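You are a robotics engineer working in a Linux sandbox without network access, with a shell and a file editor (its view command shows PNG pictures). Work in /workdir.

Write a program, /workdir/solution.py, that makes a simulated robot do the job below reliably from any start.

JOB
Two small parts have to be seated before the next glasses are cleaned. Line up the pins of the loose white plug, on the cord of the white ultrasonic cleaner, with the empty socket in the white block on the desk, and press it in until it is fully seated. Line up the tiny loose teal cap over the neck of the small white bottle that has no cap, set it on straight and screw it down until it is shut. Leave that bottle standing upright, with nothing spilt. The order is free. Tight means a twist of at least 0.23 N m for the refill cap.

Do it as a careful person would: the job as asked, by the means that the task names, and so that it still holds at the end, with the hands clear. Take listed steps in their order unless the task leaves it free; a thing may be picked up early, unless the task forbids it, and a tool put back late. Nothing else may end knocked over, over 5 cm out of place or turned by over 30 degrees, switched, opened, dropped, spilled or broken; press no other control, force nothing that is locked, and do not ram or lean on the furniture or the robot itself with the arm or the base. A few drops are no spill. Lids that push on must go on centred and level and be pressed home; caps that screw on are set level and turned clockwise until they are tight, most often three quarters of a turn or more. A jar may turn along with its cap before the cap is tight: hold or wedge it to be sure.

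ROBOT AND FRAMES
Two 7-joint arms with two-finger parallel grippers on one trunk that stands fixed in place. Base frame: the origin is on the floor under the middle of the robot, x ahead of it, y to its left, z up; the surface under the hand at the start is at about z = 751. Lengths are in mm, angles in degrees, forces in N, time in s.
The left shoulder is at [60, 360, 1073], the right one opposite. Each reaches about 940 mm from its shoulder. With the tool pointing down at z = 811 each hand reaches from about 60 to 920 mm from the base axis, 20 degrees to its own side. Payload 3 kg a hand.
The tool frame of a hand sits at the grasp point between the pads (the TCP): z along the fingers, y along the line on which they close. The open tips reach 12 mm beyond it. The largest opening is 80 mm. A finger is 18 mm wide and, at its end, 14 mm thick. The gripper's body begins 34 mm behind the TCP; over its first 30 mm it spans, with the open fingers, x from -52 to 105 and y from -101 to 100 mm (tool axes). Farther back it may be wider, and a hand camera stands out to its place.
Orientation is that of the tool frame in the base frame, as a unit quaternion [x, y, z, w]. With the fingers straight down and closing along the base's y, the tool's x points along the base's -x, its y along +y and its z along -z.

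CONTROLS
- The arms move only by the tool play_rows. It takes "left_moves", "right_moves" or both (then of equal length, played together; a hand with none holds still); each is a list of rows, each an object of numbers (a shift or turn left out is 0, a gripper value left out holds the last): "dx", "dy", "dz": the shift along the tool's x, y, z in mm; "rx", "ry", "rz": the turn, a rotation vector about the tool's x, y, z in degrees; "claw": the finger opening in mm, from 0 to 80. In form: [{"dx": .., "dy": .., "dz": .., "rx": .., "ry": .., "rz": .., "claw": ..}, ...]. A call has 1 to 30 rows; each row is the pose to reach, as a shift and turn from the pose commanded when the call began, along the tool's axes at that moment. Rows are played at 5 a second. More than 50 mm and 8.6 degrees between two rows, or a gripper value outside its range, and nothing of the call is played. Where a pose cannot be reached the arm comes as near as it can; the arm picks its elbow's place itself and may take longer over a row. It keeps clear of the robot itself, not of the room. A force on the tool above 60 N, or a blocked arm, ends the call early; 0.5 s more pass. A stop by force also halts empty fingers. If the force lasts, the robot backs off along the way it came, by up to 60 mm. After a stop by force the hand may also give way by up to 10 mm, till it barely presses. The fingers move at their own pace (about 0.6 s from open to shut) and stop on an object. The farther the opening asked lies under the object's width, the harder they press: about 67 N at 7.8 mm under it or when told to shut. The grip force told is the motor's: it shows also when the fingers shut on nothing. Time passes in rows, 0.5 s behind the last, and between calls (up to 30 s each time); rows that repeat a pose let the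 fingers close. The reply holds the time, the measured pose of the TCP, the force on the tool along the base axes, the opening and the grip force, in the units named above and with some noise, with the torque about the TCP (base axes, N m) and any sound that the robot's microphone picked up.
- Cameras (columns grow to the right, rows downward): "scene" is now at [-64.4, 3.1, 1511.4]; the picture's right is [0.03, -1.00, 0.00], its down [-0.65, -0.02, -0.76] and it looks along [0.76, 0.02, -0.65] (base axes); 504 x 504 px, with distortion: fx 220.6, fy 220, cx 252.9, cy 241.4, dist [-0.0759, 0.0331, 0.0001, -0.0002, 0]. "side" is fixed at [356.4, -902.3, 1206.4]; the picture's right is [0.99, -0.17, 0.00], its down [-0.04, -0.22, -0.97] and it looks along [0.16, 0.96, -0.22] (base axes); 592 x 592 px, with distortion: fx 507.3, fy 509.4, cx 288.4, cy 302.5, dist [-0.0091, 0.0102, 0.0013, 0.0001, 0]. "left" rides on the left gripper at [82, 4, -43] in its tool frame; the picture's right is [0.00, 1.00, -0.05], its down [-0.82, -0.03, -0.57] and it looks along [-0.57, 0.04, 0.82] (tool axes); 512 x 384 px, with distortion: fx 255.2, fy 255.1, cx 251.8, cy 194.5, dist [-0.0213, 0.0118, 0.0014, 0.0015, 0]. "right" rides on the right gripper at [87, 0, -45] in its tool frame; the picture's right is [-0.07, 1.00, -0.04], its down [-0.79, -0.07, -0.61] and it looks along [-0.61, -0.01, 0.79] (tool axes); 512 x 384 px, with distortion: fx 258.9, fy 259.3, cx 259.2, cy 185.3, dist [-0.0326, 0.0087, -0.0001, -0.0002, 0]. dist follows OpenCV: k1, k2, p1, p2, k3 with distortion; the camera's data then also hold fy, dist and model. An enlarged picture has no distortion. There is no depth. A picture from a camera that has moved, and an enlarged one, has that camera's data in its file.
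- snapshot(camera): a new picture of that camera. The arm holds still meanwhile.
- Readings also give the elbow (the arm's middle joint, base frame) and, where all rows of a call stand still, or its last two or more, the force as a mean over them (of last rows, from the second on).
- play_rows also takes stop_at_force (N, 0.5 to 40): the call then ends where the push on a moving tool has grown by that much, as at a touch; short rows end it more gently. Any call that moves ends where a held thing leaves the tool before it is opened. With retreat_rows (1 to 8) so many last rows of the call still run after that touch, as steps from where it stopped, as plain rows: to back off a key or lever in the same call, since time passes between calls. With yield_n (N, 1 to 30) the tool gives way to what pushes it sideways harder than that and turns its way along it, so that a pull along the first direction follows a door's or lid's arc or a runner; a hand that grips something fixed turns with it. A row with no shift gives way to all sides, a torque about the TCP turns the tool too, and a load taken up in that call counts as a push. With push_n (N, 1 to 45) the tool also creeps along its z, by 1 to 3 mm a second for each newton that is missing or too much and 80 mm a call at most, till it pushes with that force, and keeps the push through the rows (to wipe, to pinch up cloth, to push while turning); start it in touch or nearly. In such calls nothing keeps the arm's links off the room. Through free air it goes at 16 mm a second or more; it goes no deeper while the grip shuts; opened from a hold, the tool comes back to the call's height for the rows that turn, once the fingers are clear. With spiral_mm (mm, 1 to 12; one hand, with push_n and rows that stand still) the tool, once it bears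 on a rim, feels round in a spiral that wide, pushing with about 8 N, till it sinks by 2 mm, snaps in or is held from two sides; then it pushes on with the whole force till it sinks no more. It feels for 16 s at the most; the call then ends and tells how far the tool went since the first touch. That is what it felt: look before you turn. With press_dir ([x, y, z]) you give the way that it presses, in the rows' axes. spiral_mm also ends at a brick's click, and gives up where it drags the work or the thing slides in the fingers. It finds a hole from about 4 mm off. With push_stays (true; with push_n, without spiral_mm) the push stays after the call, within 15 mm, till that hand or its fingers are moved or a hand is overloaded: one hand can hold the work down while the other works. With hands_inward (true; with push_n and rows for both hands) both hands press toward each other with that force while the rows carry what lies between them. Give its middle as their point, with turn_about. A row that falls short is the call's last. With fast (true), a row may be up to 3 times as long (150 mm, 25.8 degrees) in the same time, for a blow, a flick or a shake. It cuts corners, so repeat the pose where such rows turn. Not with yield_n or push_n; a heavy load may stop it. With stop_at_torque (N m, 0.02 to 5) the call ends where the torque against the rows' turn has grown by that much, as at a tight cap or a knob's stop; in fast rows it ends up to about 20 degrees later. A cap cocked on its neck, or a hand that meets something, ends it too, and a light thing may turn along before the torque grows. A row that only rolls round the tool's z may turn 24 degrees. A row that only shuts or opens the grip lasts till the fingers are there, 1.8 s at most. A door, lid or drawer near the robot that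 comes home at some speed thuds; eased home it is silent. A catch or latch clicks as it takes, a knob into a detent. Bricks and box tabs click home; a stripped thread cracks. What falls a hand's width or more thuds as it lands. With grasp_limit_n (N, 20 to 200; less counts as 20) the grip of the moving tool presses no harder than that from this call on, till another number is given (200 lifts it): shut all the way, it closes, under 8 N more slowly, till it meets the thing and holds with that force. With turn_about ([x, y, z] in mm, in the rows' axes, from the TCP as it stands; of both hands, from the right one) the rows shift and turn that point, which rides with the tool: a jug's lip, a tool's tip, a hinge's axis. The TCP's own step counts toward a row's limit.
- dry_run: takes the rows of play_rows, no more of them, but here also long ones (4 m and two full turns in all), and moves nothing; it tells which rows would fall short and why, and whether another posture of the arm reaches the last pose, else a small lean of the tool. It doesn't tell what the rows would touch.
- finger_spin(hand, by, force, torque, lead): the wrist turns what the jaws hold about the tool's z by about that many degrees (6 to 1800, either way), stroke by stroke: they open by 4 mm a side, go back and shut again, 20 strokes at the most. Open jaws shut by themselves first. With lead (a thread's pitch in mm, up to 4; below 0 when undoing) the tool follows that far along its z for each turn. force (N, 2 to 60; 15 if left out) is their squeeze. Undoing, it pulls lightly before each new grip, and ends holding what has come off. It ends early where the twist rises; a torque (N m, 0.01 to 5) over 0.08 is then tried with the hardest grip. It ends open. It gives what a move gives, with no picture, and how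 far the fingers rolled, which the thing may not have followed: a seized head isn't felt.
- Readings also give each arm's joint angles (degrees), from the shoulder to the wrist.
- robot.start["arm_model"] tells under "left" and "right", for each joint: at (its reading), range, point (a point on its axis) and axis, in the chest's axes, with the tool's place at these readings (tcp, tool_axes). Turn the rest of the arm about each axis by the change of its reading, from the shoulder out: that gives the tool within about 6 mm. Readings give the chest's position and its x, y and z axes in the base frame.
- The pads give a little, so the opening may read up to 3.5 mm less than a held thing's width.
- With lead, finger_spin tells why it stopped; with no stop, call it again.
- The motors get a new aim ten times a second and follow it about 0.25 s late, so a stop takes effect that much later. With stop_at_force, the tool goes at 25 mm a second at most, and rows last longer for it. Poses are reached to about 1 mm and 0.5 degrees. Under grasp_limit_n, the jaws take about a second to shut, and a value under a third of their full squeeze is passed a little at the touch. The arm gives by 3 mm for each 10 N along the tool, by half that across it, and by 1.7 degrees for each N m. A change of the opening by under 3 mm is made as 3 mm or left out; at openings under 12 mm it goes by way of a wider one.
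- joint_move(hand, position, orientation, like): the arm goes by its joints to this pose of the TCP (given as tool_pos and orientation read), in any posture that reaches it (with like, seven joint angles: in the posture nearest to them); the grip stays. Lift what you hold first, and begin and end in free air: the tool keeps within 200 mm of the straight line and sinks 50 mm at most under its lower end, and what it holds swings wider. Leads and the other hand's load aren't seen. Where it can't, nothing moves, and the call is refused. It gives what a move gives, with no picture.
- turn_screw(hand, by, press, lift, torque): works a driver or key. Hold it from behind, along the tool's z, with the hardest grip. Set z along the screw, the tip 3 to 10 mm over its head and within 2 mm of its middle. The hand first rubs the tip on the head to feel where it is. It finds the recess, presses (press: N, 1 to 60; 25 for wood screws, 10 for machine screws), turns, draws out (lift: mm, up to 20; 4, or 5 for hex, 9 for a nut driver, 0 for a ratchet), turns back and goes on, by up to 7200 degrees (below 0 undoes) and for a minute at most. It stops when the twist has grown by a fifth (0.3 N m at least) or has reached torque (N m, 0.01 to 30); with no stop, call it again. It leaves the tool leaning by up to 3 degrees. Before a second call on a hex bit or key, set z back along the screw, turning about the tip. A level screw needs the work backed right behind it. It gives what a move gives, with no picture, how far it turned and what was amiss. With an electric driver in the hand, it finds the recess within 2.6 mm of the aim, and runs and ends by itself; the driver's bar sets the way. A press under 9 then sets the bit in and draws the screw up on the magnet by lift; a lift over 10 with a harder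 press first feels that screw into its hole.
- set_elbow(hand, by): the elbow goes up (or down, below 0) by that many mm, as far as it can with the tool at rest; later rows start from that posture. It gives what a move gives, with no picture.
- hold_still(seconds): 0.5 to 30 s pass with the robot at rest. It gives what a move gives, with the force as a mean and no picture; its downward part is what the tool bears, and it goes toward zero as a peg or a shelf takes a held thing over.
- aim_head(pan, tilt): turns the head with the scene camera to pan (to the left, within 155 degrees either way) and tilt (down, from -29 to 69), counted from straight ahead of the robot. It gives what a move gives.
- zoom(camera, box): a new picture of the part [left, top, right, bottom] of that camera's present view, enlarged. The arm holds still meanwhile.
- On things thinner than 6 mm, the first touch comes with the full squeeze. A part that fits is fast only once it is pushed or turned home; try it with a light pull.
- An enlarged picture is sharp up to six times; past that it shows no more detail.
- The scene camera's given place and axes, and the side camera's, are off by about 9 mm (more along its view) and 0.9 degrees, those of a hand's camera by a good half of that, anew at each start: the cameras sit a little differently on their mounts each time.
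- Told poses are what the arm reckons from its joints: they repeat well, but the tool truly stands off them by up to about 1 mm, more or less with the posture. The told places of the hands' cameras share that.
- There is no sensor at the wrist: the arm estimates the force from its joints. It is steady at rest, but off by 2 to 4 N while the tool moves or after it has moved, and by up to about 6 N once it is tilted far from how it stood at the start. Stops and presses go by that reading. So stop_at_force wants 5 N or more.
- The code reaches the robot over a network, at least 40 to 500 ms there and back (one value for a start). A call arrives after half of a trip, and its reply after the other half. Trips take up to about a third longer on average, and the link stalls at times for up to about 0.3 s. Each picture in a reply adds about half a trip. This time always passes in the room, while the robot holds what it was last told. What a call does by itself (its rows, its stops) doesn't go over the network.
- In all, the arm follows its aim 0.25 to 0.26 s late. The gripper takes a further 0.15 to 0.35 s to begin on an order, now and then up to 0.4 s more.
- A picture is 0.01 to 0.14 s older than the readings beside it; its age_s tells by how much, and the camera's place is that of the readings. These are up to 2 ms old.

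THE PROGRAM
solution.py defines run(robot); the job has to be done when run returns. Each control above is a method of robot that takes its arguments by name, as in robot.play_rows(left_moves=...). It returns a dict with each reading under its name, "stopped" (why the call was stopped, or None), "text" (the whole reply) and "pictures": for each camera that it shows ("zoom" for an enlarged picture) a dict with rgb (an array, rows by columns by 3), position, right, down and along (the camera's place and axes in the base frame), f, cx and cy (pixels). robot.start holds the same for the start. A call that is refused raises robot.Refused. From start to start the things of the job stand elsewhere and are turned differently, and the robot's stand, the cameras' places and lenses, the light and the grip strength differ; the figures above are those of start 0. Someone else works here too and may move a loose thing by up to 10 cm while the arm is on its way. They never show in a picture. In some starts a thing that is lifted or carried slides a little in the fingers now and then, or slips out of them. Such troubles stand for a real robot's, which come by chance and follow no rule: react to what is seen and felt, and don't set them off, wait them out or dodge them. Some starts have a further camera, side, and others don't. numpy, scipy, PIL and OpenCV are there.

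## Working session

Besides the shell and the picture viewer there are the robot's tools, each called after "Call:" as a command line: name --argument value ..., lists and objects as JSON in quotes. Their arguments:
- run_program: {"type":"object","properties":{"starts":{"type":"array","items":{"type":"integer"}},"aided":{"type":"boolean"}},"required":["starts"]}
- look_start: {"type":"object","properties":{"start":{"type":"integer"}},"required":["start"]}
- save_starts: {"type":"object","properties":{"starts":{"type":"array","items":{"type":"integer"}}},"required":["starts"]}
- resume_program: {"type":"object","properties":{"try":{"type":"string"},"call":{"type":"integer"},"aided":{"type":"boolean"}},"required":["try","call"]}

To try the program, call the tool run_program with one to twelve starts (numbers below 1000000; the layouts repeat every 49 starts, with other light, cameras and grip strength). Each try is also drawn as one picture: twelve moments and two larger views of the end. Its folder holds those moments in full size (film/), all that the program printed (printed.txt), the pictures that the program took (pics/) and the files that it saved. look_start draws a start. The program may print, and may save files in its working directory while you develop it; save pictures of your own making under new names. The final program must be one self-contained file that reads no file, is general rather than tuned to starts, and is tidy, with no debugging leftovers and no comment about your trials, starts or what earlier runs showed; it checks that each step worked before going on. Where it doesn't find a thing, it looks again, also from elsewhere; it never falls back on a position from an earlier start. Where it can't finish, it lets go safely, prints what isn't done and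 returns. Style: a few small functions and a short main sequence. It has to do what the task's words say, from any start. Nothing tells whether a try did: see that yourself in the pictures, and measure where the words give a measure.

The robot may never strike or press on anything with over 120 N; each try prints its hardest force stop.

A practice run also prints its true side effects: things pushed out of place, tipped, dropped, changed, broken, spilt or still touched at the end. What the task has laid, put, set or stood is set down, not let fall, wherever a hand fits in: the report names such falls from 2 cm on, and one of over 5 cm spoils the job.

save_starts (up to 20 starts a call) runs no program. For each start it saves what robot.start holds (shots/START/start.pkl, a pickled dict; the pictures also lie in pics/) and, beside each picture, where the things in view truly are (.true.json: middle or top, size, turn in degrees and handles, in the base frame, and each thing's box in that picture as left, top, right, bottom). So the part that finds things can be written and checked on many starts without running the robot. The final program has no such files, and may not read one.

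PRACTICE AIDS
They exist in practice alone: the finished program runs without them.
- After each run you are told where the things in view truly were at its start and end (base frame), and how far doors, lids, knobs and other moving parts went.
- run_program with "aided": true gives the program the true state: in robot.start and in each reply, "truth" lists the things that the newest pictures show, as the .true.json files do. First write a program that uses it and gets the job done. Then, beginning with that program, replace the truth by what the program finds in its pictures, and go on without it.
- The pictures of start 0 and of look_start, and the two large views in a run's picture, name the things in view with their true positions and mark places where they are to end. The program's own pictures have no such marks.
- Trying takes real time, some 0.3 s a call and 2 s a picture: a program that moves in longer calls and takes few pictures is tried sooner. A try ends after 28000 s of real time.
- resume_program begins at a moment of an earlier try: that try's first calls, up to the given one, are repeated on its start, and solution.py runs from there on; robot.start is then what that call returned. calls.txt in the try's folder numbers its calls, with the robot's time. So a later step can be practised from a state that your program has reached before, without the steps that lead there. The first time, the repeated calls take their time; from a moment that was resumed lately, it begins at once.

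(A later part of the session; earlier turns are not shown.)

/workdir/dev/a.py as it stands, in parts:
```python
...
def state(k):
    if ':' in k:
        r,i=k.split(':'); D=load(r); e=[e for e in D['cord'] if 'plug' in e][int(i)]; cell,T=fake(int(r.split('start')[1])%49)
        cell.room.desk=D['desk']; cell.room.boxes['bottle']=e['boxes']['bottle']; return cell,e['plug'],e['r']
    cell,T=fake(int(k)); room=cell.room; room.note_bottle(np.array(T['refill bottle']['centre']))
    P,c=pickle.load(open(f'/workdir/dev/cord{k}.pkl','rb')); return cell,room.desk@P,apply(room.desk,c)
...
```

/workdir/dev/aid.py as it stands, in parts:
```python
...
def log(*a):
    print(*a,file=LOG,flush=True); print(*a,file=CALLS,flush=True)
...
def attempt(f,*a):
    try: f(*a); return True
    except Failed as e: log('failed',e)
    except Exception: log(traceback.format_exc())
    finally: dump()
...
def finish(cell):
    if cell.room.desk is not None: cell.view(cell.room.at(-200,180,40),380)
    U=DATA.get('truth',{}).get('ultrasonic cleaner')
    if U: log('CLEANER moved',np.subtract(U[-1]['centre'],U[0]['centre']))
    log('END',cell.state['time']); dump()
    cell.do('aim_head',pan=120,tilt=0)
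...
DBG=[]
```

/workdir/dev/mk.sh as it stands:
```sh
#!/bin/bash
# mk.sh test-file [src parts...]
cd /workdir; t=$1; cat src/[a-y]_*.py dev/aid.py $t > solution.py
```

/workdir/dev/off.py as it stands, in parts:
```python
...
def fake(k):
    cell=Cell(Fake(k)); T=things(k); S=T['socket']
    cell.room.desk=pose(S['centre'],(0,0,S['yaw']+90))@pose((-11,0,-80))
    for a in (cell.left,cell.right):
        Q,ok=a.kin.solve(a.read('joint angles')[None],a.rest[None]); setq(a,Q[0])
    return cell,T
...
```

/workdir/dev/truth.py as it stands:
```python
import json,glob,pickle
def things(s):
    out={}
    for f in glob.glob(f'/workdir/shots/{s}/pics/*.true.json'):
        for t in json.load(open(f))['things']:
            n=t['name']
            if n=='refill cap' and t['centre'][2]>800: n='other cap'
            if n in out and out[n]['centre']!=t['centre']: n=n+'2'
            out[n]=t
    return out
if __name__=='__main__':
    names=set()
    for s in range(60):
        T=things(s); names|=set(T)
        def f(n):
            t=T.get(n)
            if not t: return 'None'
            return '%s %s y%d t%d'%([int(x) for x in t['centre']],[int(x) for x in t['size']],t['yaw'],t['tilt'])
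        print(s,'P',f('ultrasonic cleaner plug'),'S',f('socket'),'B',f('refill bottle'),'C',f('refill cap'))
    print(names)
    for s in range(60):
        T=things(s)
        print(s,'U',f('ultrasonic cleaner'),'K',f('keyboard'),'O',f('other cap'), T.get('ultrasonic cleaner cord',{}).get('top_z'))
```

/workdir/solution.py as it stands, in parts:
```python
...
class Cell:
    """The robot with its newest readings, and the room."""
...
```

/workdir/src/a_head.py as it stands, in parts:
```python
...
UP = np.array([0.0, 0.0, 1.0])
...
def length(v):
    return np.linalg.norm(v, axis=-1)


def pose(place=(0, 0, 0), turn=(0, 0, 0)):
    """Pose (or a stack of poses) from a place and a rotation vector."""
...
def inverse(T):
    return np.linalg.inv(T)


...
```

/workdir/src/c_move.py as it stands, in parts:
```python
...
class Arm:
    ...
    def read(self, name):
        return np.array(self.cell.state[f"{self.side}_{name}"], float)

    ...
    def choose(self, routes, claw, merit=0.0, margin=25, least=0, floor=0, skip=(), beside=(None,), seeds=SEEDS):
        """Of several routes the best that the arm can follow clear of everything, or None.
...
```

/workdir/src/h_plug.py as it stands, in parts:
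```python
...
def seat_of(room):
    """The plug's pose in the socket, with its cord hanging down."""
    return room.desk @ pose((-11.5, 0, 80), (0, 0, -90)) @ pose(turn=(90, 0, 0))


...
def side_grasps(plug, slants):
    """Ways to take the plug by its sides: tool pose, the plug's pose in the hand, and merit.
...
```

View /workdir/runs/101_start23021/film.png

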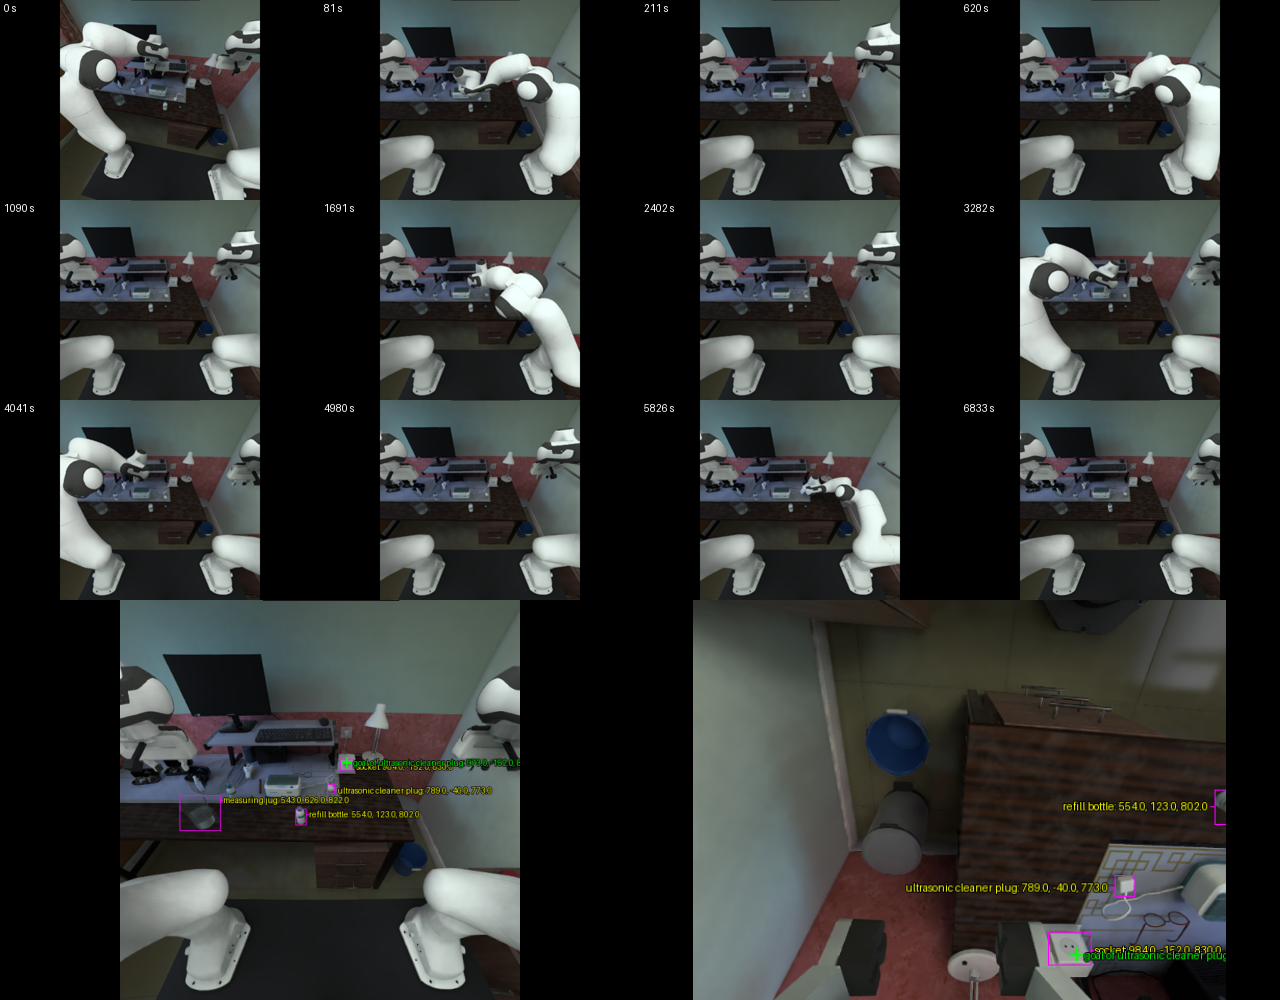

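View /tmp/m.png

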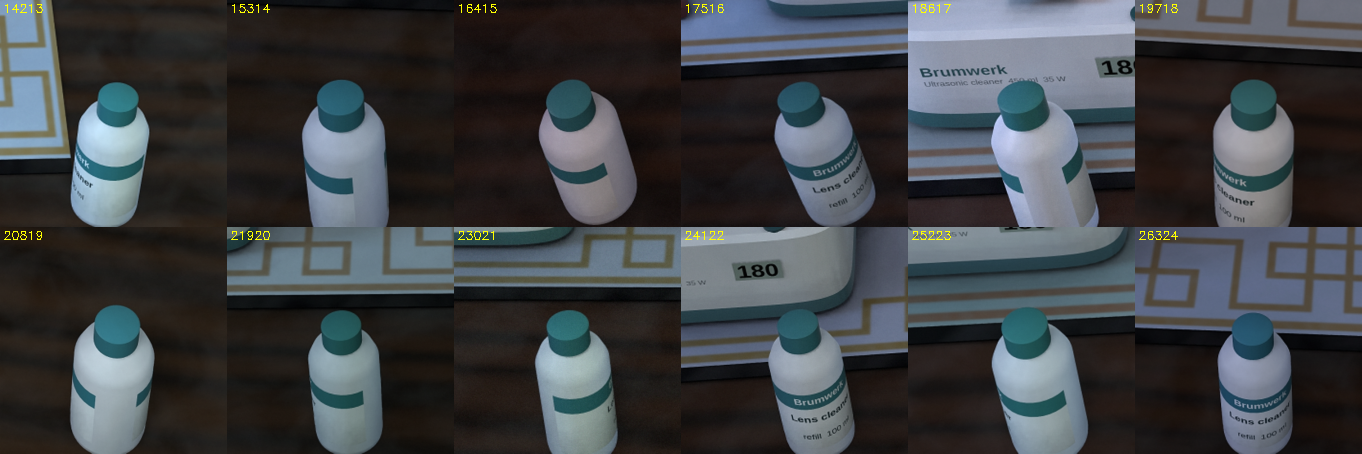

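View /tmp/n.png

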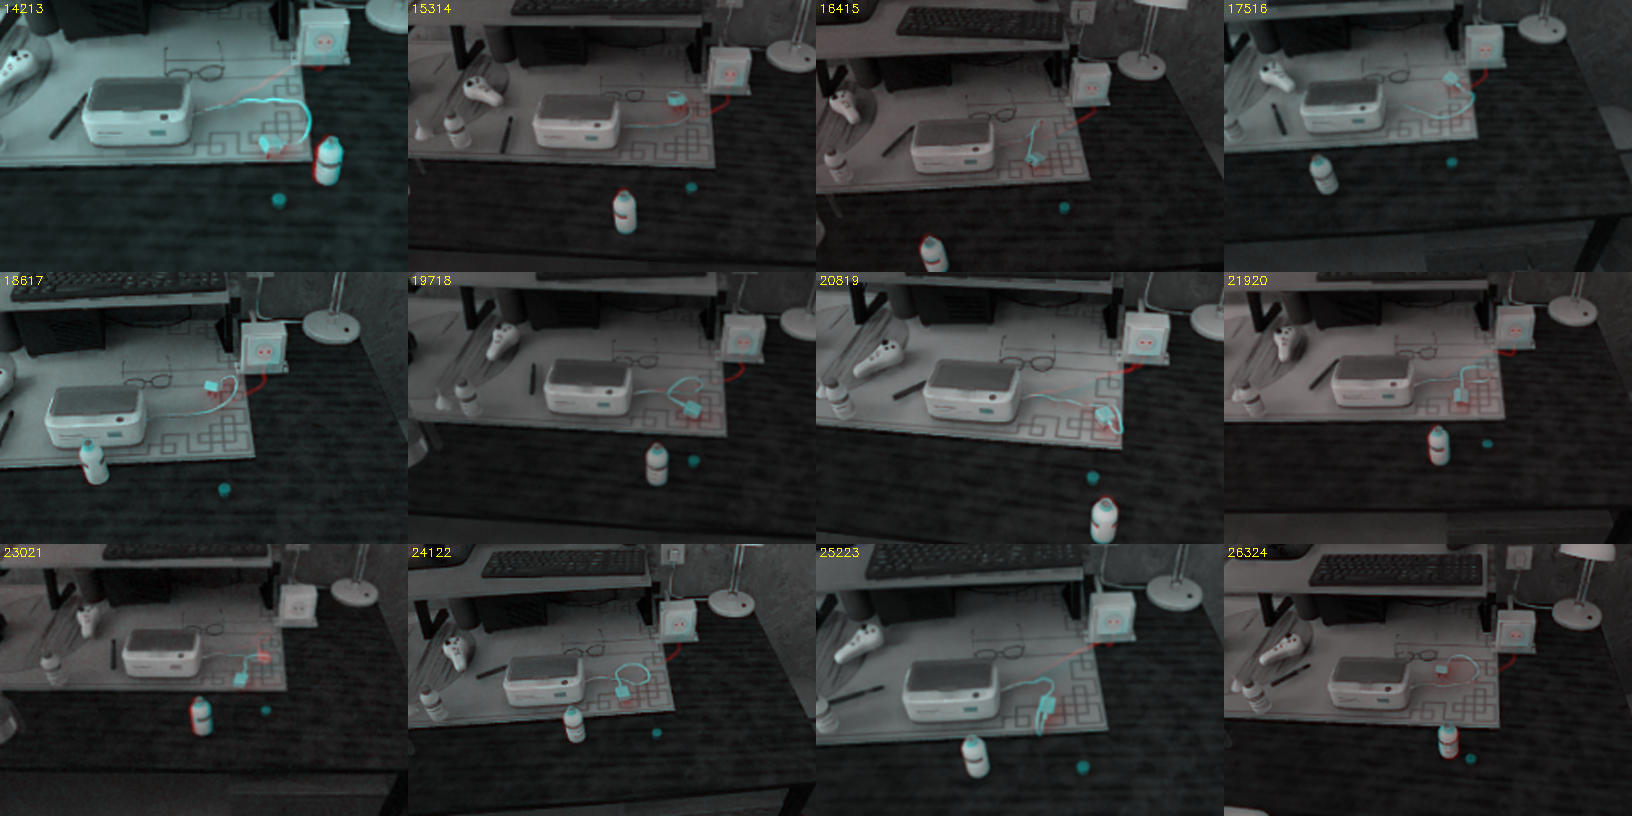

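```bash
cd /workdir && cat dev/aid.py; cat dev/off.py; cat dev/tpl.py; cat runs/090_start530/printed.txt | head -40
```

```text
import pickle, time, traceback
np.set_printoptions(precision=2,suppress=True,linewidth=220)
LOG=open('log.txt','w'); CALLS=open('long.txt','w'); DATA={}; CELL=[]; DEPTH=[0]
def log(*a):
    print(*a,file=LOG,flush=True); print(*a,file=CALLS,flush=True)
def tr(cell=None): return {k:v[-1] for k,v in DATA.get('truth',{}).items()}
def brief(x):
    if isinstance(x,Handing): return 'Plan(%.2f h) %s'%(x.worth,brief(x.offer))
    if isinstance(x,Fit): return 'Fit(%.2f %s)'%(x.share,brief(x.place))
    if isinstance(x,Plan): return 'Plan(%.2f %s %s %s)'%(x.worth,x.arm.side,x.postures[0].round(),brief(x.route[-1]))
    if isinstance(x,np.ndarray) and x.shape==(4,4): return '%s z%s h%.0f'%(x[:3,3].round(1),x[:3,2].round(2),heading_of(x))
    if isinstance(x,np.ndarray) and x.size>12: return 'arr%s'%(x.shape,)
    if isinstance(x,tuple): return ' | '.join(map(brief,x))
    if isinstance(x,float): return '%.2f'%x
    return str(x)
def show(arm,tag,names=()):
    o=arm.cell.state;T=tr();h=arm.side
    log(tag,o['time'],o[h+'_tool_pos'],'F',o[h+'_wrist_force'],'gap',o[h+'_finger_gap'],*[(T[n]['centre'],T[n]['yaw'],T[n]['tilt']) for n in names if n in T])
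def pack(v): return dict(rgb=cv2.imencode('.png',v.raw)[1],position=v.pose[:3,3],right=v.pose[:3,0],down=v.pose[:3,1],along=v.pose[:3,2],f=v.focal,cx=v.middle[0],cy=v.middle[1])
def dump(): pickle.dump(DATA,open('data.pkl','wb'))
class Spy:
    def __init__(s,r): s.r=r; s.start=r.start; s.Refused=r.Refused; s.note(r.start); s.n=0
    def note(s,o):
        for t in o.get('truth',[]):
            if t['name']=='refill cap' and t['centre'][1]>380 and t['centre'][2]>800: continue
            DATA.setdefault('truth',{}).setdefault(t['name'],[]).append(t)
        return o
    def __getattr__(s,n):
        def call(**k):
            s.n+=1
            try: o=s.note(getattr(s.r,n)(**k))
            except s.Refused as e:
                log('REFUSED',s.n,n,e,np.round(k.get('like',0)),np.round(k.get('position',0)),'from',CELL and 'hand' in k and CELL[0].state[k['hand']+'_joint angles']); raise
            h=k.get('hand') or ('left' if 'left_moves' in k else 'right' if 'right_moves' in k else None)
            if h:
                extra=[l[:200] for l in o['text'].split('\n') if not l.startswith(('left_','right_','chest','head','time','right joints','left joints','stops so far'))]
                line=('   #%d'%s.n,n[:5],h[0],o['time'],o[h+'_tool_pos'],'F',o[h+'_wrist_force'],'Tz',o['left_ft_torque'][2],o['right_ft_torque'][2],'gap',o[h+'_finger_gap'],o[h+'_grasp_force'],np.round(o[h+'_joint angles']),{a:b for a,b in k.items() if a in('push_n','stop_at_force','spiral_mm')} or '',extra or '')
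                (log if (extra and n=='play_rows' and 'stop_at_force' not in k) or (o['stopped'] and n!='play_rows') else lambda *a:print(*a,file=CALLS,flush=True))(*line)
            else: print('   #%d'%s.n,n,k.get('camera',''),file=CALLS)
            return o
        return call
_vi=View.__init__
def _v(s,p,*a): _vi(s,p,*a); s.raw=np.asarray(p['rgb'],np.uint8)
View.__init__=_v
_ci=Cell.__init__
def _c(s,r): _ci(s,Spy(r)); CELL[:]=[s]
Cell.__init__=_c
def trace(name,note=None,owner=None):
    f=getattr(owner,name) if owner else globals().get(name)
    if f is None: return
    def g(*a,**k):
        t=time.process_time()
        try: r=f(*a,**k)
        except Failed as e: log('#%d'%CELL[0].robot.n,name,'FAILED',e); raise
        log('#%d'%CELL[0].robot.n,name,brief(r) if r is not None else '',(note(r,*a,**k) or '') if note else '','(%.0fs)'%(time.process_time()-t) if time.process_time()-t>5 else ''); return r
    g.__name__=name
    setattr(owner,name,g) if owner else globals().__setitem__(name,g)
def store(tag,**k): DATA.setdefault(tag,[]).append(k)
def _sv(r,cell):
    DATA['desk']=cell.room.desk; DATA['corr']=cell.corrections
    return 'socket %s yaw %.1f '%(cell.room.at(11,0,80).round(1),turn_of(cell.room.desk)[2]-90)+' '.join(str(np.r_[c[:3,3],turn_of(c)].round(1)) for c in cell.corrections.values())+' n=%d'%calibrate.n
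trace('survey',_sv)
trace('measure',lambda r,c,s,f,**k:('cap' if s is CAP else 'bottle')+' '+getattr(c,'side','scene'))
trace('fit_plug',lambda r,room,v,c,sp:store('fit_plug',views=[pack(x) for x in v],middle=c,r=tuple(fit_plug.last)) or 'share %.2f n%d sc %.0f'%(fit_plug.last.share,len(v),getattr(trace_cord,'score',0)))
trace('spot_plug',lambda r,room,v:store('cord' if len(v)>3 else 'cord0',views=[pack(x) for x in v],place=r,boxes=dict(room.boxes),score=trace_cord.score))
trace('find_plug',lambda r,cell:DATA['cord'][-1].update(plug=r[0],r=r[1]))
trace('hook',lambda r,arm,held,mouth,h,t:'held %s turn %d depth %.1f'%(brief(held),t,(arm.tool@held)[2,3]-mouth[2]))
trace('stroke',lambda r,arm,*a:'%s gap %s F %s'%(arm.tool[:3,3].round(1),a[2],arm.other.read('wrist_force')))
for n in ('set_cap','plan_screwing','screw_cap'): trace(n)
def attempt(f,*a):
    try: f(*a); return True
    except Failed as e: log('failed',e)
    except Exception: log(traceback.format_exc())
    finally: dump()
trace('fit_cap',lambda r,v,m:store('fit_cap',views=[pack(x) for x in v],middle=m,r=tuple(r),truth=tr().get('refill cap')) or 'hollow %.2f'%fit_cap.hollow)
def _pd(p,cell,plug,cord,*a):
    if not p: return 'NONE'
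    G=p.route[2]; sw=np.diff(np.unwrap([heading_of(T) for T in p.route],period=360)).sum()
    w=38; PLAY=14; up=len(p.route)>8 and (p.route[-1]@inverse(G)@plug)[2,1]<0; g=inverse(plug)@G
    return '{%s%s l%.0f r%.0f h%.1f a%.0f w%.0f}'%('SLV' if w<20 else 'side' if abs(G[:3,1]@plug[:3,0])>.7 else 'END','^'*int(up)+'H'*int(p.route[5][2,3]>950),np.degrees(np.arccos(-G[2,2])),np.degrees(np.arctan2(-g[0,2],-g[2,2])),hindrance(p.arm,G,cord,w+PLAY),(inverse(G)@p.route[1])[1,3],sw)
trace('plan_plugging',_pd); trace('plan_shifting',_pd); trace('plan_stretching',_pd)
for n in ('rearrange_cap','plan_dragging','shift_plug','drag_plug','insert_plug','press_plug','socket_is_empty','find_bottle'): trace(n)
PN=['ultrasonic cleaner plug']
def resumed(robot,desk,corr):
    class R:
        start=dict(robot.start); Refused=robot.Refused
        def __getattr__(s,n): return getattr(robot,n)
    R.start['pictures']={}
    for c in ('scene','left','right'):
        o=robot.snapshot(camera=c); p=dict(R.start['pictures'],**o['pictures']); R.start.update(o); R.start['pictures']=p
    cell=Cell(R()); DATA['desk']=cell.room.desk=np.array(desk); DATA['corr']={k:np.array(v) for k,v in corr.items()}; cell.corrections={k:np.array(v) for k,v in corr.items()}
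    return cell
def finish(cell):
    if cell.room.desk is not None: cell.view(cell.room.at(-200,180,40),380)
    U=DATA.get('truth',{}).get('ultrasonic cleaner')
    if U: log('CLEANER moved',np.subtract(U[-1]['centre'],U[0]['centre']))
    log('END',cell.state['time']); dump()
    cell.do('aim_head',pan=120,tilt=0)
@contextlib.contextmanager
def watch(cell,plan,side=112,slope=25):
    """debug: the left camera watches every move of the right arm"""
    L=cell.left; rest=L.rest; mv=Arm.move
    def m(s,*a,**k):
        r=mv(s,*a,**k)
        if s is cell.right and length((s.tool-DATA.get('wl',0))[:3,3])>21:
            DATA['wl']=s.tool
            v=L.view((s.tool[:3,3]*3+cell.room.at(*CORD_OUTLET))/4,150); store('watch',view=pack(v),n=cell.robot.n); U=DATA['truth']['ultrasonic cleaner']
            log('   watch',cell.robot.n,apply(inverse(cell.room.desk),s.tool[:3,3]).round(),np.subtract(U[-1]['centre'],U[0]['centre']))
        return r
    if plan.arm is cell.right and L.aim(cell.room.at(-130,100,60),side,slope,560): L.rest=L.tool; Arm.move=m
    try: yield
    finally: Arm.move=mv; L.rest=rest
trace('plan_handing',lambda h,cell,plug,cord:h and '%s hold %.1f'%(_pd(h.give,cell,plug,cord),h.hold.worth)); trace('hand_over'); trace('plan_lifting',lambda h,cell,plug,cord:h and '%s hold %.1f'%(_pd(h.hold,cell,plug,cord),h.hold.worth))
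trace('take_pins',lambda r,arm,p:'gap %s'%arm.read('finger_gap'))
def _cl(r,cell,*a):
    U=DATA.get('truth',{}).get('ultrasonic cleaner')
    return 'score %.2f true %s %s'%(find_cleaner.score,U and np.subtract(U[-1]['centre'],U[0]['centre']),U and U[-1]['yaw']-U[0]['yaw'])
trace('find_cleaner',_cl); trace('push_cleaner',_cl)
DBG=[]
import sys,glob,pickle,os,time
sys.path.insert(0,'/workdir/dev')
from truth import things
exec(''.join(open(f).read() for f in sorted(glob.glob('/workdir/src/[a-y]_*.py'))))
np.set_printoptions(precision=2,suppress=True,linewidth=220)
class Fake:
    def __init__(s,k): s.start=pickle.load(open(f'/workdir/shots/{k}/start.pkl','rb'))
def fake(k):
    cell=Cell(Fake(k)); T=things(k); S=T['socket']
    cell.room.desk=pose(S['centre'],(0,0,S['yaw']+90))@pose((-11,0,-80))
    for a in (cell.left,cell.right):
        Q,ok=a.kin.solve(a.read('joint angles')[None],a.rest[None]); setq(a,Q[0])
    return cell,T
def setq(a,q):
    T=a.kin.chain(np.array(q,float)[None])[0,6]@a.kin.tool; s=a.cell.state
    s[a.side+'_joint angles']=q; s[a.side+'_tool_pos']=T[:3,3]; s[a.side+'_orientation']=Rotation.from_matrix(T[:3,:3]).as_quat()
def why(a,q,claw,n=3):
    c,r=a.kin.spheres(q[None],claw); c=c[:,:-3]; r=r[:-3]; L=apply(inverse(a.cell.room.desk),c[0]); o=[]
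    g=L[:,2]-r; o.append((g.min().round(),'floor',int(g.argmin())))
    for name,(lo,hi) in a.cell.room.boxes.items():
        g=length(L-np.clip(L,lo,hi))-r; o.append((g.min().round(),name,int(g.argmin())))
    return ' '.join('%s#%d:%d'%(b,c,a) for a,b,c in sorted(o)[:n])
RAISED=(0,13,17,20,22,27,28,32,33,37,43,44,47)
def guess_plug(k,T):
    t=T['ultrasonic cleaner plug']; tilt=t['tilt']*(-1 if k in RAISED else 1)
    return pose(t['centre'],t['yaw']*UP)@pose(turn=(tilt,0,0))@pose(9.5*UP)
import sys,json,cv2,pickle,glob,numpy as np
sys.path[:0]=['/workdir']
import good_097 as S
d='/workdir/runs/'+sys.argv[1]; D=pickle.load(open(d+'/data.pkl','rb'))
fs=sorted(glob.glob(d+'/pics/*.png')); i=max(k for k,f in enumerate(fs) if 'scene' in f); f=fs[i+5]
j=json.load(open(f[:-4]+'.json')); j['rgb']=cv2.imread(f)[...,::-1]; v=S.View(j,D['corr']['scene']); print('#',f,j['f'])
g=np.dstack(np.mgrid[-64:64:2,-104:104:2,:1])
print('TEMPLATE=',S.sample(v.rgb,v.project(S.apply(D['desk']@S.pose((-187,395,90)),g))).round().astype(int).tolist())
```

Call:
save_starts --starts '[23021]'

```text
shots/23021: start.pkl, pics/000_scene.true.json, pics/000_right.true.json, pics/000_left.true.json, pics/000_side.true.json
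```

```bash
cd /workdir && ls shots | wc -l; cat > /tmp/r.py <<'EOF'
exec(open('/workdir/dev/off.py').read())
R=[]
for k in sorted(int(x) for x in os.listdir('/workdir/shots')):
    T=things(k)
    if 'socket' in T: R.append((k%49,k,*T['socket']['centre'],T['socket']['yaw']))
R=np.array(R); d=length(R[:,2:5]-(60,-360,1073))
for i in np.argsort(-d)[:14]: print(R[i],d[i].round())
print(length(np.array((984,-152,830))-(60,-360,1073)))
EOF
python /tmp/r.py; grep -h "survey" runs/090_start530/log.txt runs/081_start383/log.txt; grep -h "plan_" runs/090_start530/log.txt runs/081_start383/log.txt | head -20
```

```text
61
[ 23.  23. 952. -49. 819. -85.] 978.0
[  40.   40.  984. -152.  830.  -90.] 978.0
[   40. 23021.   984.  -152.   830.   -90.] 978.0
[ 48.  48. 958. -91. 828. -86.] 969.0
[   9.   58.  972. -150.  834.  -88.] 966.0
[   9.    9.  972. -150.  834.  -88.] 966.0
[   5.    5.  973. -184.  836.  -90.] 960.0
[   5.   54.  973. -184.  836.  -90.] 960.0
[ 14.  14. 937. -76. 821. -84.] 956.0
[  8.   8. 922. -52. 832. -83.] 947.0
[  8.  57. 922. -52. 832. -83.] 947.0
[  25.   25.  938. -104.  831.  -89.] 946.0
[  39.   39.  968. -255.  831.  -94.] 946.0
[ 28.  28. 921. -96. 819. -87.] 936.0
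977.7980364062919
#55 survey  socket [ 983.  -150.9  830.8] yaw -90.3 [ 0.6  2.1  1.6 -0.8  0.3 -0.7] [ 1.3 -1.1 -6.2  0.2  0.2  0.1] [ 1.9 -1.8  2.8  0.1 -0.3  0. ] n=10 (5s)
#53 survey  socket [ 984.6 -152.4  829.6] yaw -90.5 [-1.   1.8 -2.8 -0.6 -0.4  0.5] [ 0.8  0.1 -6.2 -0.3 -0.2  0.3] [ 2.1  2.8 -6.1  0.2  0.2 -0.5] n=10 (7s)
#91 plan_plugging Plan(1.20 right [ 68.  42. -35. 104.   6.  23.  41.] [ 943.2 -150.7  833.9] z[ 0.9  -0.01 -0.44] h-0) {side l26 r-6 h0.0 a0 w183} 
#230 plan_screwing Plan(2.54 left [ -1.  19.   6. 138.  99.  62.  24.] [556.5 118.9 801.8] z[ 0.24 -0.91 -0.34] h-75) | Plan(3.85 right [ 6. 53. 27. 82. 40. 73. 56.] [557.2 116.2 858.8] z[ 0.3   0.83 -0.47] h70)  
#92 plan_plugging Plan(0.56 right [ 46.  37.  -9. 100. -48.  33. -86.] [ 945.3 -152.   833.5] z[ 0.83 -0.01 -0.56] h180) {side l35 r0 h0.0 a0 w-165} (7s)
#230 plan_screwing Plan(2.52 right [ 69.  46.  -7.  93. -70.  75. -44.] [554.2 117.5 800.7] z[ 0.81 -0.47 -0.34] h-30) | Plan(3.85 left [ -7.  67.  37.  58.   3. 114.  42.] [556.6 116.1 857.6] z[-0.62  0.62 -0.47] h135)  
```

```bash
cd /workdir; cmp solution.py good_101.py; cat > dev/t20.py <<'EOF'
def run(robot):
    cell=Cell(robot)
    attempt(survey,cell)
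    attempt(plug_in,cell)
    log(DBG)
    finish(cell)
EOF
dev/mk.sh dev/t20.py
```

```text
(no output)
```

Call:
run_program --starts '[23021]' --aided true

```text
start 23021: the program ran to its end; ended at 236 s after 171 calls; force stops 0; side effects: none; picture: runs/103_start23021/film.png
truly, at the start (base frame, mm): ultrasonic cleaner plug middle [696.0, 25.0, 773.0], turned 76.0 degrees; socket middle [984.0, -152.0, 830.0], turned -90.0 degrees; refill bottle middle [555.0, 117.0, 802.0], turned 36.0 degrees; cleaner start button middle [739.0, 185.0, 834.0], slid to -0.0 (shut 0.0, open 2.0); cleaner lid middle [801.0, 245.0, 843.0], turned to -0.0 degrees (shut 0.0, open 98.0); keyboard middle [980.0, 173.0, 1040.0], turned -88.0 degrees; ultrasonic cleaner middle [790.0, 245.0, 792.0], turned -90.0 degrees; ultrasonic cleaner cord middle [796.0, 17.0, 776.0]; refill cap middle [729.0, 540.0, 851.0], turned -77.0 degrees; refill cap middle [607.0, -40.0, 757.0], turned -94.0 degrees
truly, at the end (base frame, mm): ultrasonic cleaner plug middle [970.0, -151.0, 830.0], turned -90.0 degrees; socket middle [984.0, -152.0, 830.0], turned -90.0 degrees; refill bottle middle [555.0, 117.0, 802.0], turned 36.0 degrees; measuring jug middle [543.0, 626.0, 822.0], turned -104.0 degrees
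truly, parts that move: cleaner start button slides from 0 (shut) to 2 (open) mm: -0 at the start, -0 to -0 on the way, -0 at the end; cleaner lid turns from 0 (shut) to 98 (open) degrees: -0 at the start, -0 to -0 on the way, -0 at the end; reading glasses left temple turns from 84 (shut) to 0 (open) degrees: 0 at the start, 0 to 0 on the way, 0 at the end; desk lamp switch slides from 0 (shut) to 2 (open) mm: -0 at the start, -0 to -0 on the way, -0 at the end; reading glasses right temple turns from 88 (shut) to 0 (open) degrees: 0 at the start, 0 to 0 on the way, 0 at the end; top pedestal drawer slides from 0 (shut) to 455 (open) mm: 0 at the start, 0 to 0 on the way, 0 at the end
```

```bash
cd /workdir && cp good_101.py solution.py; ls runs | grep -E "^10[2-9]"; ls -lt dev | head -5; diff -r src src_bak_101; cat runs/103_start23021/log.txt | cut -c1-260; sed -n 50,175p runs/101_start23021/calls.txt | cut -c1-110 | awk 'NR<130' | cut -c1-60 | paste - - - | head -50
```

```text
103_start23021
total 424
-rw-r--r-- 1 agent agent  118 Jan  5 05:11 t20.py
-rw-r--r-- 1 agent agent  548 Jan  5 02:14 tpl.py
-rw-r--r-- 1 agent agent  287 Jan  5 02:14 t19.py
-rw-r--r-- 1 agent agent 8169 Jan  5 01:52 aid.py
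#53 survey  socket [ 984.9 -152.2  828. ] yaw -90.5 [-0.3  0.7  2.  -0.2 -0.2  0.1] [ 5.7 -1.7  4.   0.1 -0.2  0.5] [ 1.3  0.4  0.1  0.   0.2 -0.8] n=10 
#55 measure Fit(1.00 [557.3 114.3 748. ] z[0. 0. 1.] h180) bottle scene 
#56 find_bottle [557.31 114.27 747.95] | False  
#57 socket_is_empty True  
#58 find_cleaner [-187.  395.   90.] z[0. 0. 1.] h180 score 1.00 true [0. 0. 0.] 0.0 
#70 spot_plug [703.34  27.69 783.08]  
#87 spot_plug [706.89  25.23 785.4 ]  
#87 fit_plug Fit(0.96 [695.9  24.7 781.8] z[0.02 0.05 1.  ] h-105) share 0.96 n4 sc 101 
#87 find_plug [695.9  24.7 781.8] z[0.02 0.05 1.  ] h-105 | arr(120, 3)  (11s)
#92 plan_plugging Plan(1.19 right [ 83.  50. -48. 109.  25.  15.  32.] [ 945.6 -151.8  831.9] z[ 0.83 -0.01 -0.56] h-1) {side l34 r-8 h0.0 a-0 w182} 
  confirm plug 0.93 [ 0.44 -0.66 -1.2 ] [ 2.33 -2.8   0.27]
  confirm plug 0.94 [ 0.99 -0.95 -1.56] [-1.03 -3.35  0.72]
  in hand 0.95 [-0.04 -0.6  -2.49] [-0.78 -2.55 -2.17]
  enter 11.0 [[  21.   89.  -26.   37.   -5.    7. -146.]] (array([91.17]), array([19.92]))
  near 175.2 [927.2, -152.1, 832.7] F [-0.9, 2.6, -4.4] gap 36.3 ([944.0, -151.0, 830.0], -91.0, 91) ([984.0, -152.0, 830.0], -90.0, 90)
  touch 12.1 178.1 [942.0, -152.4, 832.3] F [-2.2, 3.6, -3.8] gap 36.3 ([958.0, -151.0, 829.0], -91.0, 91)
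  in 11.8 178.9 [942.3, -152.4, 832.3] F [-6.8, 2.2, -3.2] gap 36.3 ([959.0, -151.0, 829.0], -91.0, 91)
#132 insert_plug   
#139 find_cleaner [-187.  395.   90.] z[0. 0. 1.] h180 score 1.00 true [0. 0. 0.] 0.0 
  press with right [ 879.  -151.2  829. ] z[ 1.   -0.01 -0.09] h-1
  touch 13.6 210.3 [923.4, -151.8, 828.2] F [-1.9, 2.8, -5.2] gap 0.0 ([958.0, -150.0, 830.0], -94.0, 88)
  press 12.7 211.1 [924.3, -151.4, 827.9] F [-4.5, 1.9, -5.8] gap 0.0 ([959.0, -150.0, 830.0], -94.0, 88)
  press 12.3 211.8 [924.7, -151.4, 828.1] F [-6.6, 1.5, -5.9] gap 0.0 ([959.0, -150.0, 830.0], -94.0, 88)
  press 10.5 212.6 [926.5, -152.1, 828.6] F [-5.9, 0.7, -5.3] gap 0.0 ([961.0, -151.0, 830.0], -93.0, 88)
  press 9.1 213.4 [927.9, -152.5, 828.3] F [-8.0, -0.2, -5.0] gap 0.0 ([962.0, -151.0, 830.0], -93.0, 88)
  press 7.7 214.2 [929.3, -152.0, 827.5] F [-5.0, -0.2, -6.0] gap 0.0 ([964.0, -151.0, 830.0], -93.0, 89)
  press 7.5 214.9 [929.5, -152.0, 827.5] F [-7.6, 0.1, -4.3] gap 0.0 ([964.0, -151.0, 830.0], -93.0, 89)
  press 6.6 215.7 [930.4, -152.2, 827.3] F [-11.1, 0.1, -4.8] gap 0.0 ([964.0, -151.0, 830.0], -93.0, 89)
  press 5.4 216.5 [931.6, -152.2, 827.2] F [-12.6, 0.5, -4.4] gap 0.0 ([966.0, -151.0, 830.0], -92.0, 90)
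  press 4.1 217.3 [932.9, -152.2, 827.0] F [-16.1, -1.6, -2.7] gap 0.0 ([967.0, -151.0, 830.0], -92.0, 90)
  press 2.9 218.1 [934.1, -152.3, 827.2] F [-13.2, -2.3, -5.7] gap 0.0 ([968.0, -151.0, 830.0], -92.0, 89)
   #158 play_ r 218.8 [935.7, -152.3, 827.2] F [-15.5, -2.5, -2.6] Tz 0.01 -0.71 gap 0.0 39.9 [  13.   79.    4.   42. -151.   30.  -28.]  ['heard: snap']
  press 1.3 218.8 [935.7, -152.3, 827.2] F [-15.5, -2.5, -2.6] gap 0.0 ([970.0, -151.0, 830.0], -92.0, 90)
  press 0.8 219.6 [936.2, -152.6, 827.0] F [-24.8, -3.9, -2.2] gap 0.0 ([970.0, -151.0, 830.0], -91.0, 90)
  press 0.3 220.4 [936.7, -153.1, 826.7] F [-37.2, -6.9, 0.3] gap 0.0 ([970.0, -151.0, 830.0], -90.0, 90)
  after 222.4 [884.2, -150.0, 831.6] F [-0.3, 1.7, -5.2] gap 0.0 ([970.0, -151.0, 830.0], -90.0, 90) ([984.0, -152.0, 830.0], -90.0, 90)
#162 press_plug   
#169 socket_is_empty False  
[]
CLEANER moved [0. 0. 0.]
END 232.8
50 67.4 s joint_move	51 68.7 s joint_move	52 69.8 s aim_head
53 69.8 s snapshot	54 70.0 s zoom	55 70.1 s zoom
56 70.2 s zoom	57 70.4 s zoom	58 70.5 s zoom
59 71.1 s zoom	60 73.5 s joint_move	61 75.0 s joint_move
62 76.5 s joint_move	63 77.9 s joint_move	64 79.4 s joint_move
65 80.9 s joint_move	66 80.9 s zoom	67 83.3 s joint_move
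68 84.8 s joint_move	69 86.2 s joint_move	70 86.3 s zoom
71 89.1 s joint_move	72 90.3 s joint_move	73 90.4 s zoom
74 90.5 s zoom	75 92.7 s joint_move	76 94.8 s joint_move
77 94.8 s zoom	78 95.0 s zoom	79 97.7 s joint_move
80 100.2 s joint_move	81 102.6 s joint_move	82 102.6 s zoom
83 102.7 s zoom	84 105.2 s joint_move	85 106.9 s joint_move
86 107.0 s zoom	87 107.1 s zoom	88 119.3 s joint_move
89 121.3 s joint_move	90 122.6 s joint_move	91 124.0 s joint_move
92 126.1 s joint_move	93 158.1 s joint_move	94 159.4 s joint_move
95 160.7 s joint_move	96 161.9 s joint_move	97 163.0 s joint_move
98 164.9 s play_rows	99 165.0 s zoom	100 168.7 s play_rows
101 169.5 s play_rows	102 170.7 s play_rows	103 171.8 s play_rows
104 173.0 s play_rows	105 173.8 s play_rows	106 174.6 s play_rows
107 175.7 s play_rows	108 175.8 s zoom	109 178.0 s play_rows
110 178.8 s play_rows	111 180.0 s play_rows	112 181.2 s play_rows
113 182.4 s play_rows	114 184.1 s play_rows	115 184.8 s play_rows
116 186.0 s play_rows	117 188.2 s play_rows	118 189.6 s play_rows
119 190.9 s play_rows	120 192.1 s play_rows	121 193.4 s play_rows
122 194.9 s play_rows	123 196.0 s play_rows	124 198.0 s play_rows
125 199.8 s joint_move	126 201.2 s joint_move	127 202.7 s joint_move
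128 204.2 s joint_move	129 206.2 s joint_move	130 207.6 s joint_move
131 207.6 s zoom	132 208.2 s zoom	133 210.6 s joint_move
134 212.2 s joint_move	135 213.6 s joint_move	136 215.7 s joint_move
137 217.9 s joint_move	138 219.3 s joint_move	139 219.4 s zoom
140 221.8 s joint_move	141 223.3 s joint_move	142 224.7 s joint_move
143 224.8 s zoom	144 227.6 s joint_move	145 227.7 s zoom
146 227.8 s zoom	147 229.8 s joint_move	148 231.4 s joint_move
149 231.5 s zoom	150 231.6 s zoom	151 234.2 s joint_move
152 236.6 s joint_move	153 239.0 s joint_move	154 239.1 s zoom
155 239.2 s zoom	156 240.8 s joint_move	157 242.7 s joint_move
158 242.8 s zoom	159 242.8 s zoom	160 253.7 s joint_move
161 255.8 s joint_move	162 257.0 s joint_move	163 258.4 s joint_move
164 260.5 s joint_move	165 291.9 s joint_move	166 293.2 s joint_move
167 295.2 s joint_move	168 296.6 s joint_move	169 297.8 s joint_move
170 298.8 s play_rows	171 298.8 s zoom	172 302.4 s play_rows
173 303.2 s play_rows	174 304.4 s play_rows	175 305.7 s play_rows
```

```bash
cd /workdir && ls runs/101_start23021/pics | head -50 | tr '\n' ' '; cat > /tmp/r.py <<'EOF'
exec(open('/workdir/dev/off.py').read())
import json
cell,T=fake(23021); a=cell.right
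print(cell.state['arm_model']['right']['range'], cell.state['chest position'], cell.state['chest axes'])
print('model err',(a.kin.tool-pose(cell.robot.start['right_tool_pos']))[:3,3])
d0=cell.room.desk.copy()
for low in (35,30,27,20):
  a.kin.low[3]=low
  for dx in (-5,0,3,6,10,15):
    cell.room.desk=d0@pose((dx,0,0)); row=[]
    for g,held,m in side_grasps(np.eye(4),range(10,70,8)):
        if m: continue
        ends=[seat_of(cell.room)@pose(o*UP)@inverse(held) for o in (50,11)]
        p=a.choose([ends],44,margin=20,least=3)
        row.append('%3d'%p.postures[-1][3] if p else '  -')
    print(low,dx,' '.join(row))
EOF
python /tmp/r.py
```

```text
000_left.json 000_left.png 000_right.json 000_right.png 000_scene.json 000_scene.png 000_side.json 000_side.png 005_scene.json 005_scene.png 006_zoom.json 006_zoom.png 012_zoom.json 012_zoom.png 015_zoom.json 015_zoom.png 020_zoom.json 020_zoom.png 025_zoom.json 025_zoom.png 030_zoom.json 030_zoom.png 044_zoom.json 044_zoom.png 046_zoom.json 046_zoom.png 048_zoom.json 048_zoom.png 055_zoom.json 055_zoom.png 065_scene.json 065_scene.png 066_zoom.json 066_zoom.png 067_zoom.json 067_zoom.png 068_zoom.json 068_zoom.png 069_zoom.json 069_zoom.png 070_zoom.json 070_zoom.png 071_zoom.json 071_zoom.png 080_zoom.json 080_zoom.png 085_zoom.json 085_zoom.png 088_zoom.json 088_zoom.png [[-164.0, 164.0], [-99.0, 99.0], [-164.0, 164.0], [6.0, 174.0], [-164.0, 164.0], [-33.0, 179.0], [-209.0, 119.0]] [-0.2, -0.2, 1072.9] [[1.0, -0.0004, 0.0], [0.0004, 1.0, 0.0], [0.0, 0.0, 1.0]]
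model err [0.  0.4 0. ]
35 -5  37   -   -   -  42   -  45  45  42  42   -   -   -   -   -   -
35 0   -   -   -   -   -   -  39  39   -   -   -   -   -   -   -   -
35 3   -   -   -   -   -   -   -   -   -   -   -   -   -   -   -   -
35 6   -   -   -   -   -   -   -   -   -   -   -   -   -   -   -   -
35 10   -   -   -   -   -   -   -   -   -   -   -   -   -   -   -   -
35 15   -   -   -   -   -   -   -   -   -   -   -   -   -   -   -   -
30 -5  37   -  35   -  42   -  45  45  42  42   -   -   -   -   -   -
30 0   -   -   -   -  35   -  39  39  35  35   -   -   -   -   -   -
30 3   -   -   -   -   -   -  34  34   -   -   -   -   -   -   -   -
30 6   -   -   -   -   -   -   -   -   -   -   -   -   -   -   -   -
30 10   -   -   -   -   -   -   -   -   -   -   -   -   -   -   -   -
30 15   -   -   -   -   -   -   -   -   -   -   -   -   -   -   -   -
27 -5  37   -  35   -  42   -  42  43  42  42   -   -   -   -   -   -
27 0   -   -   -   -  35   -  39  39  35  35   -   -   -   -   -   -
27 3   -   -   -   -  29   -  34  34   -   -   -   -   -   -   -   -
27 6   -   -   -   -   -   -   -   -   -   -   -   -   -   -   -   -
27 10   -   -   -   -   -   -   -   -   -   -   -   -   -   -   -   -
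27 15   -   -   -   -   -   -   -   -   -   -   -   -   -   -   -   -
20 -5  33   -  29   -  38   -  42  43  40  41  27  27   -   -   -   -
20 0  25   -   -   -  30   -  37  38  35  35   -   -   -   -   -   -
20 3   -   -   -   -  26   -  31  32   -   -   -   -   -   -   -   -
20 6   -   -   -   -   -   -   -   -   -   -   -   -   -   -   -   -
20 10   -   -   -   -   -   -   -   -   -   -   -   -   -   -   -   -
20 15   -   -   -   -   -   -   -   -   -   -   -   -   -   -   -   -
```

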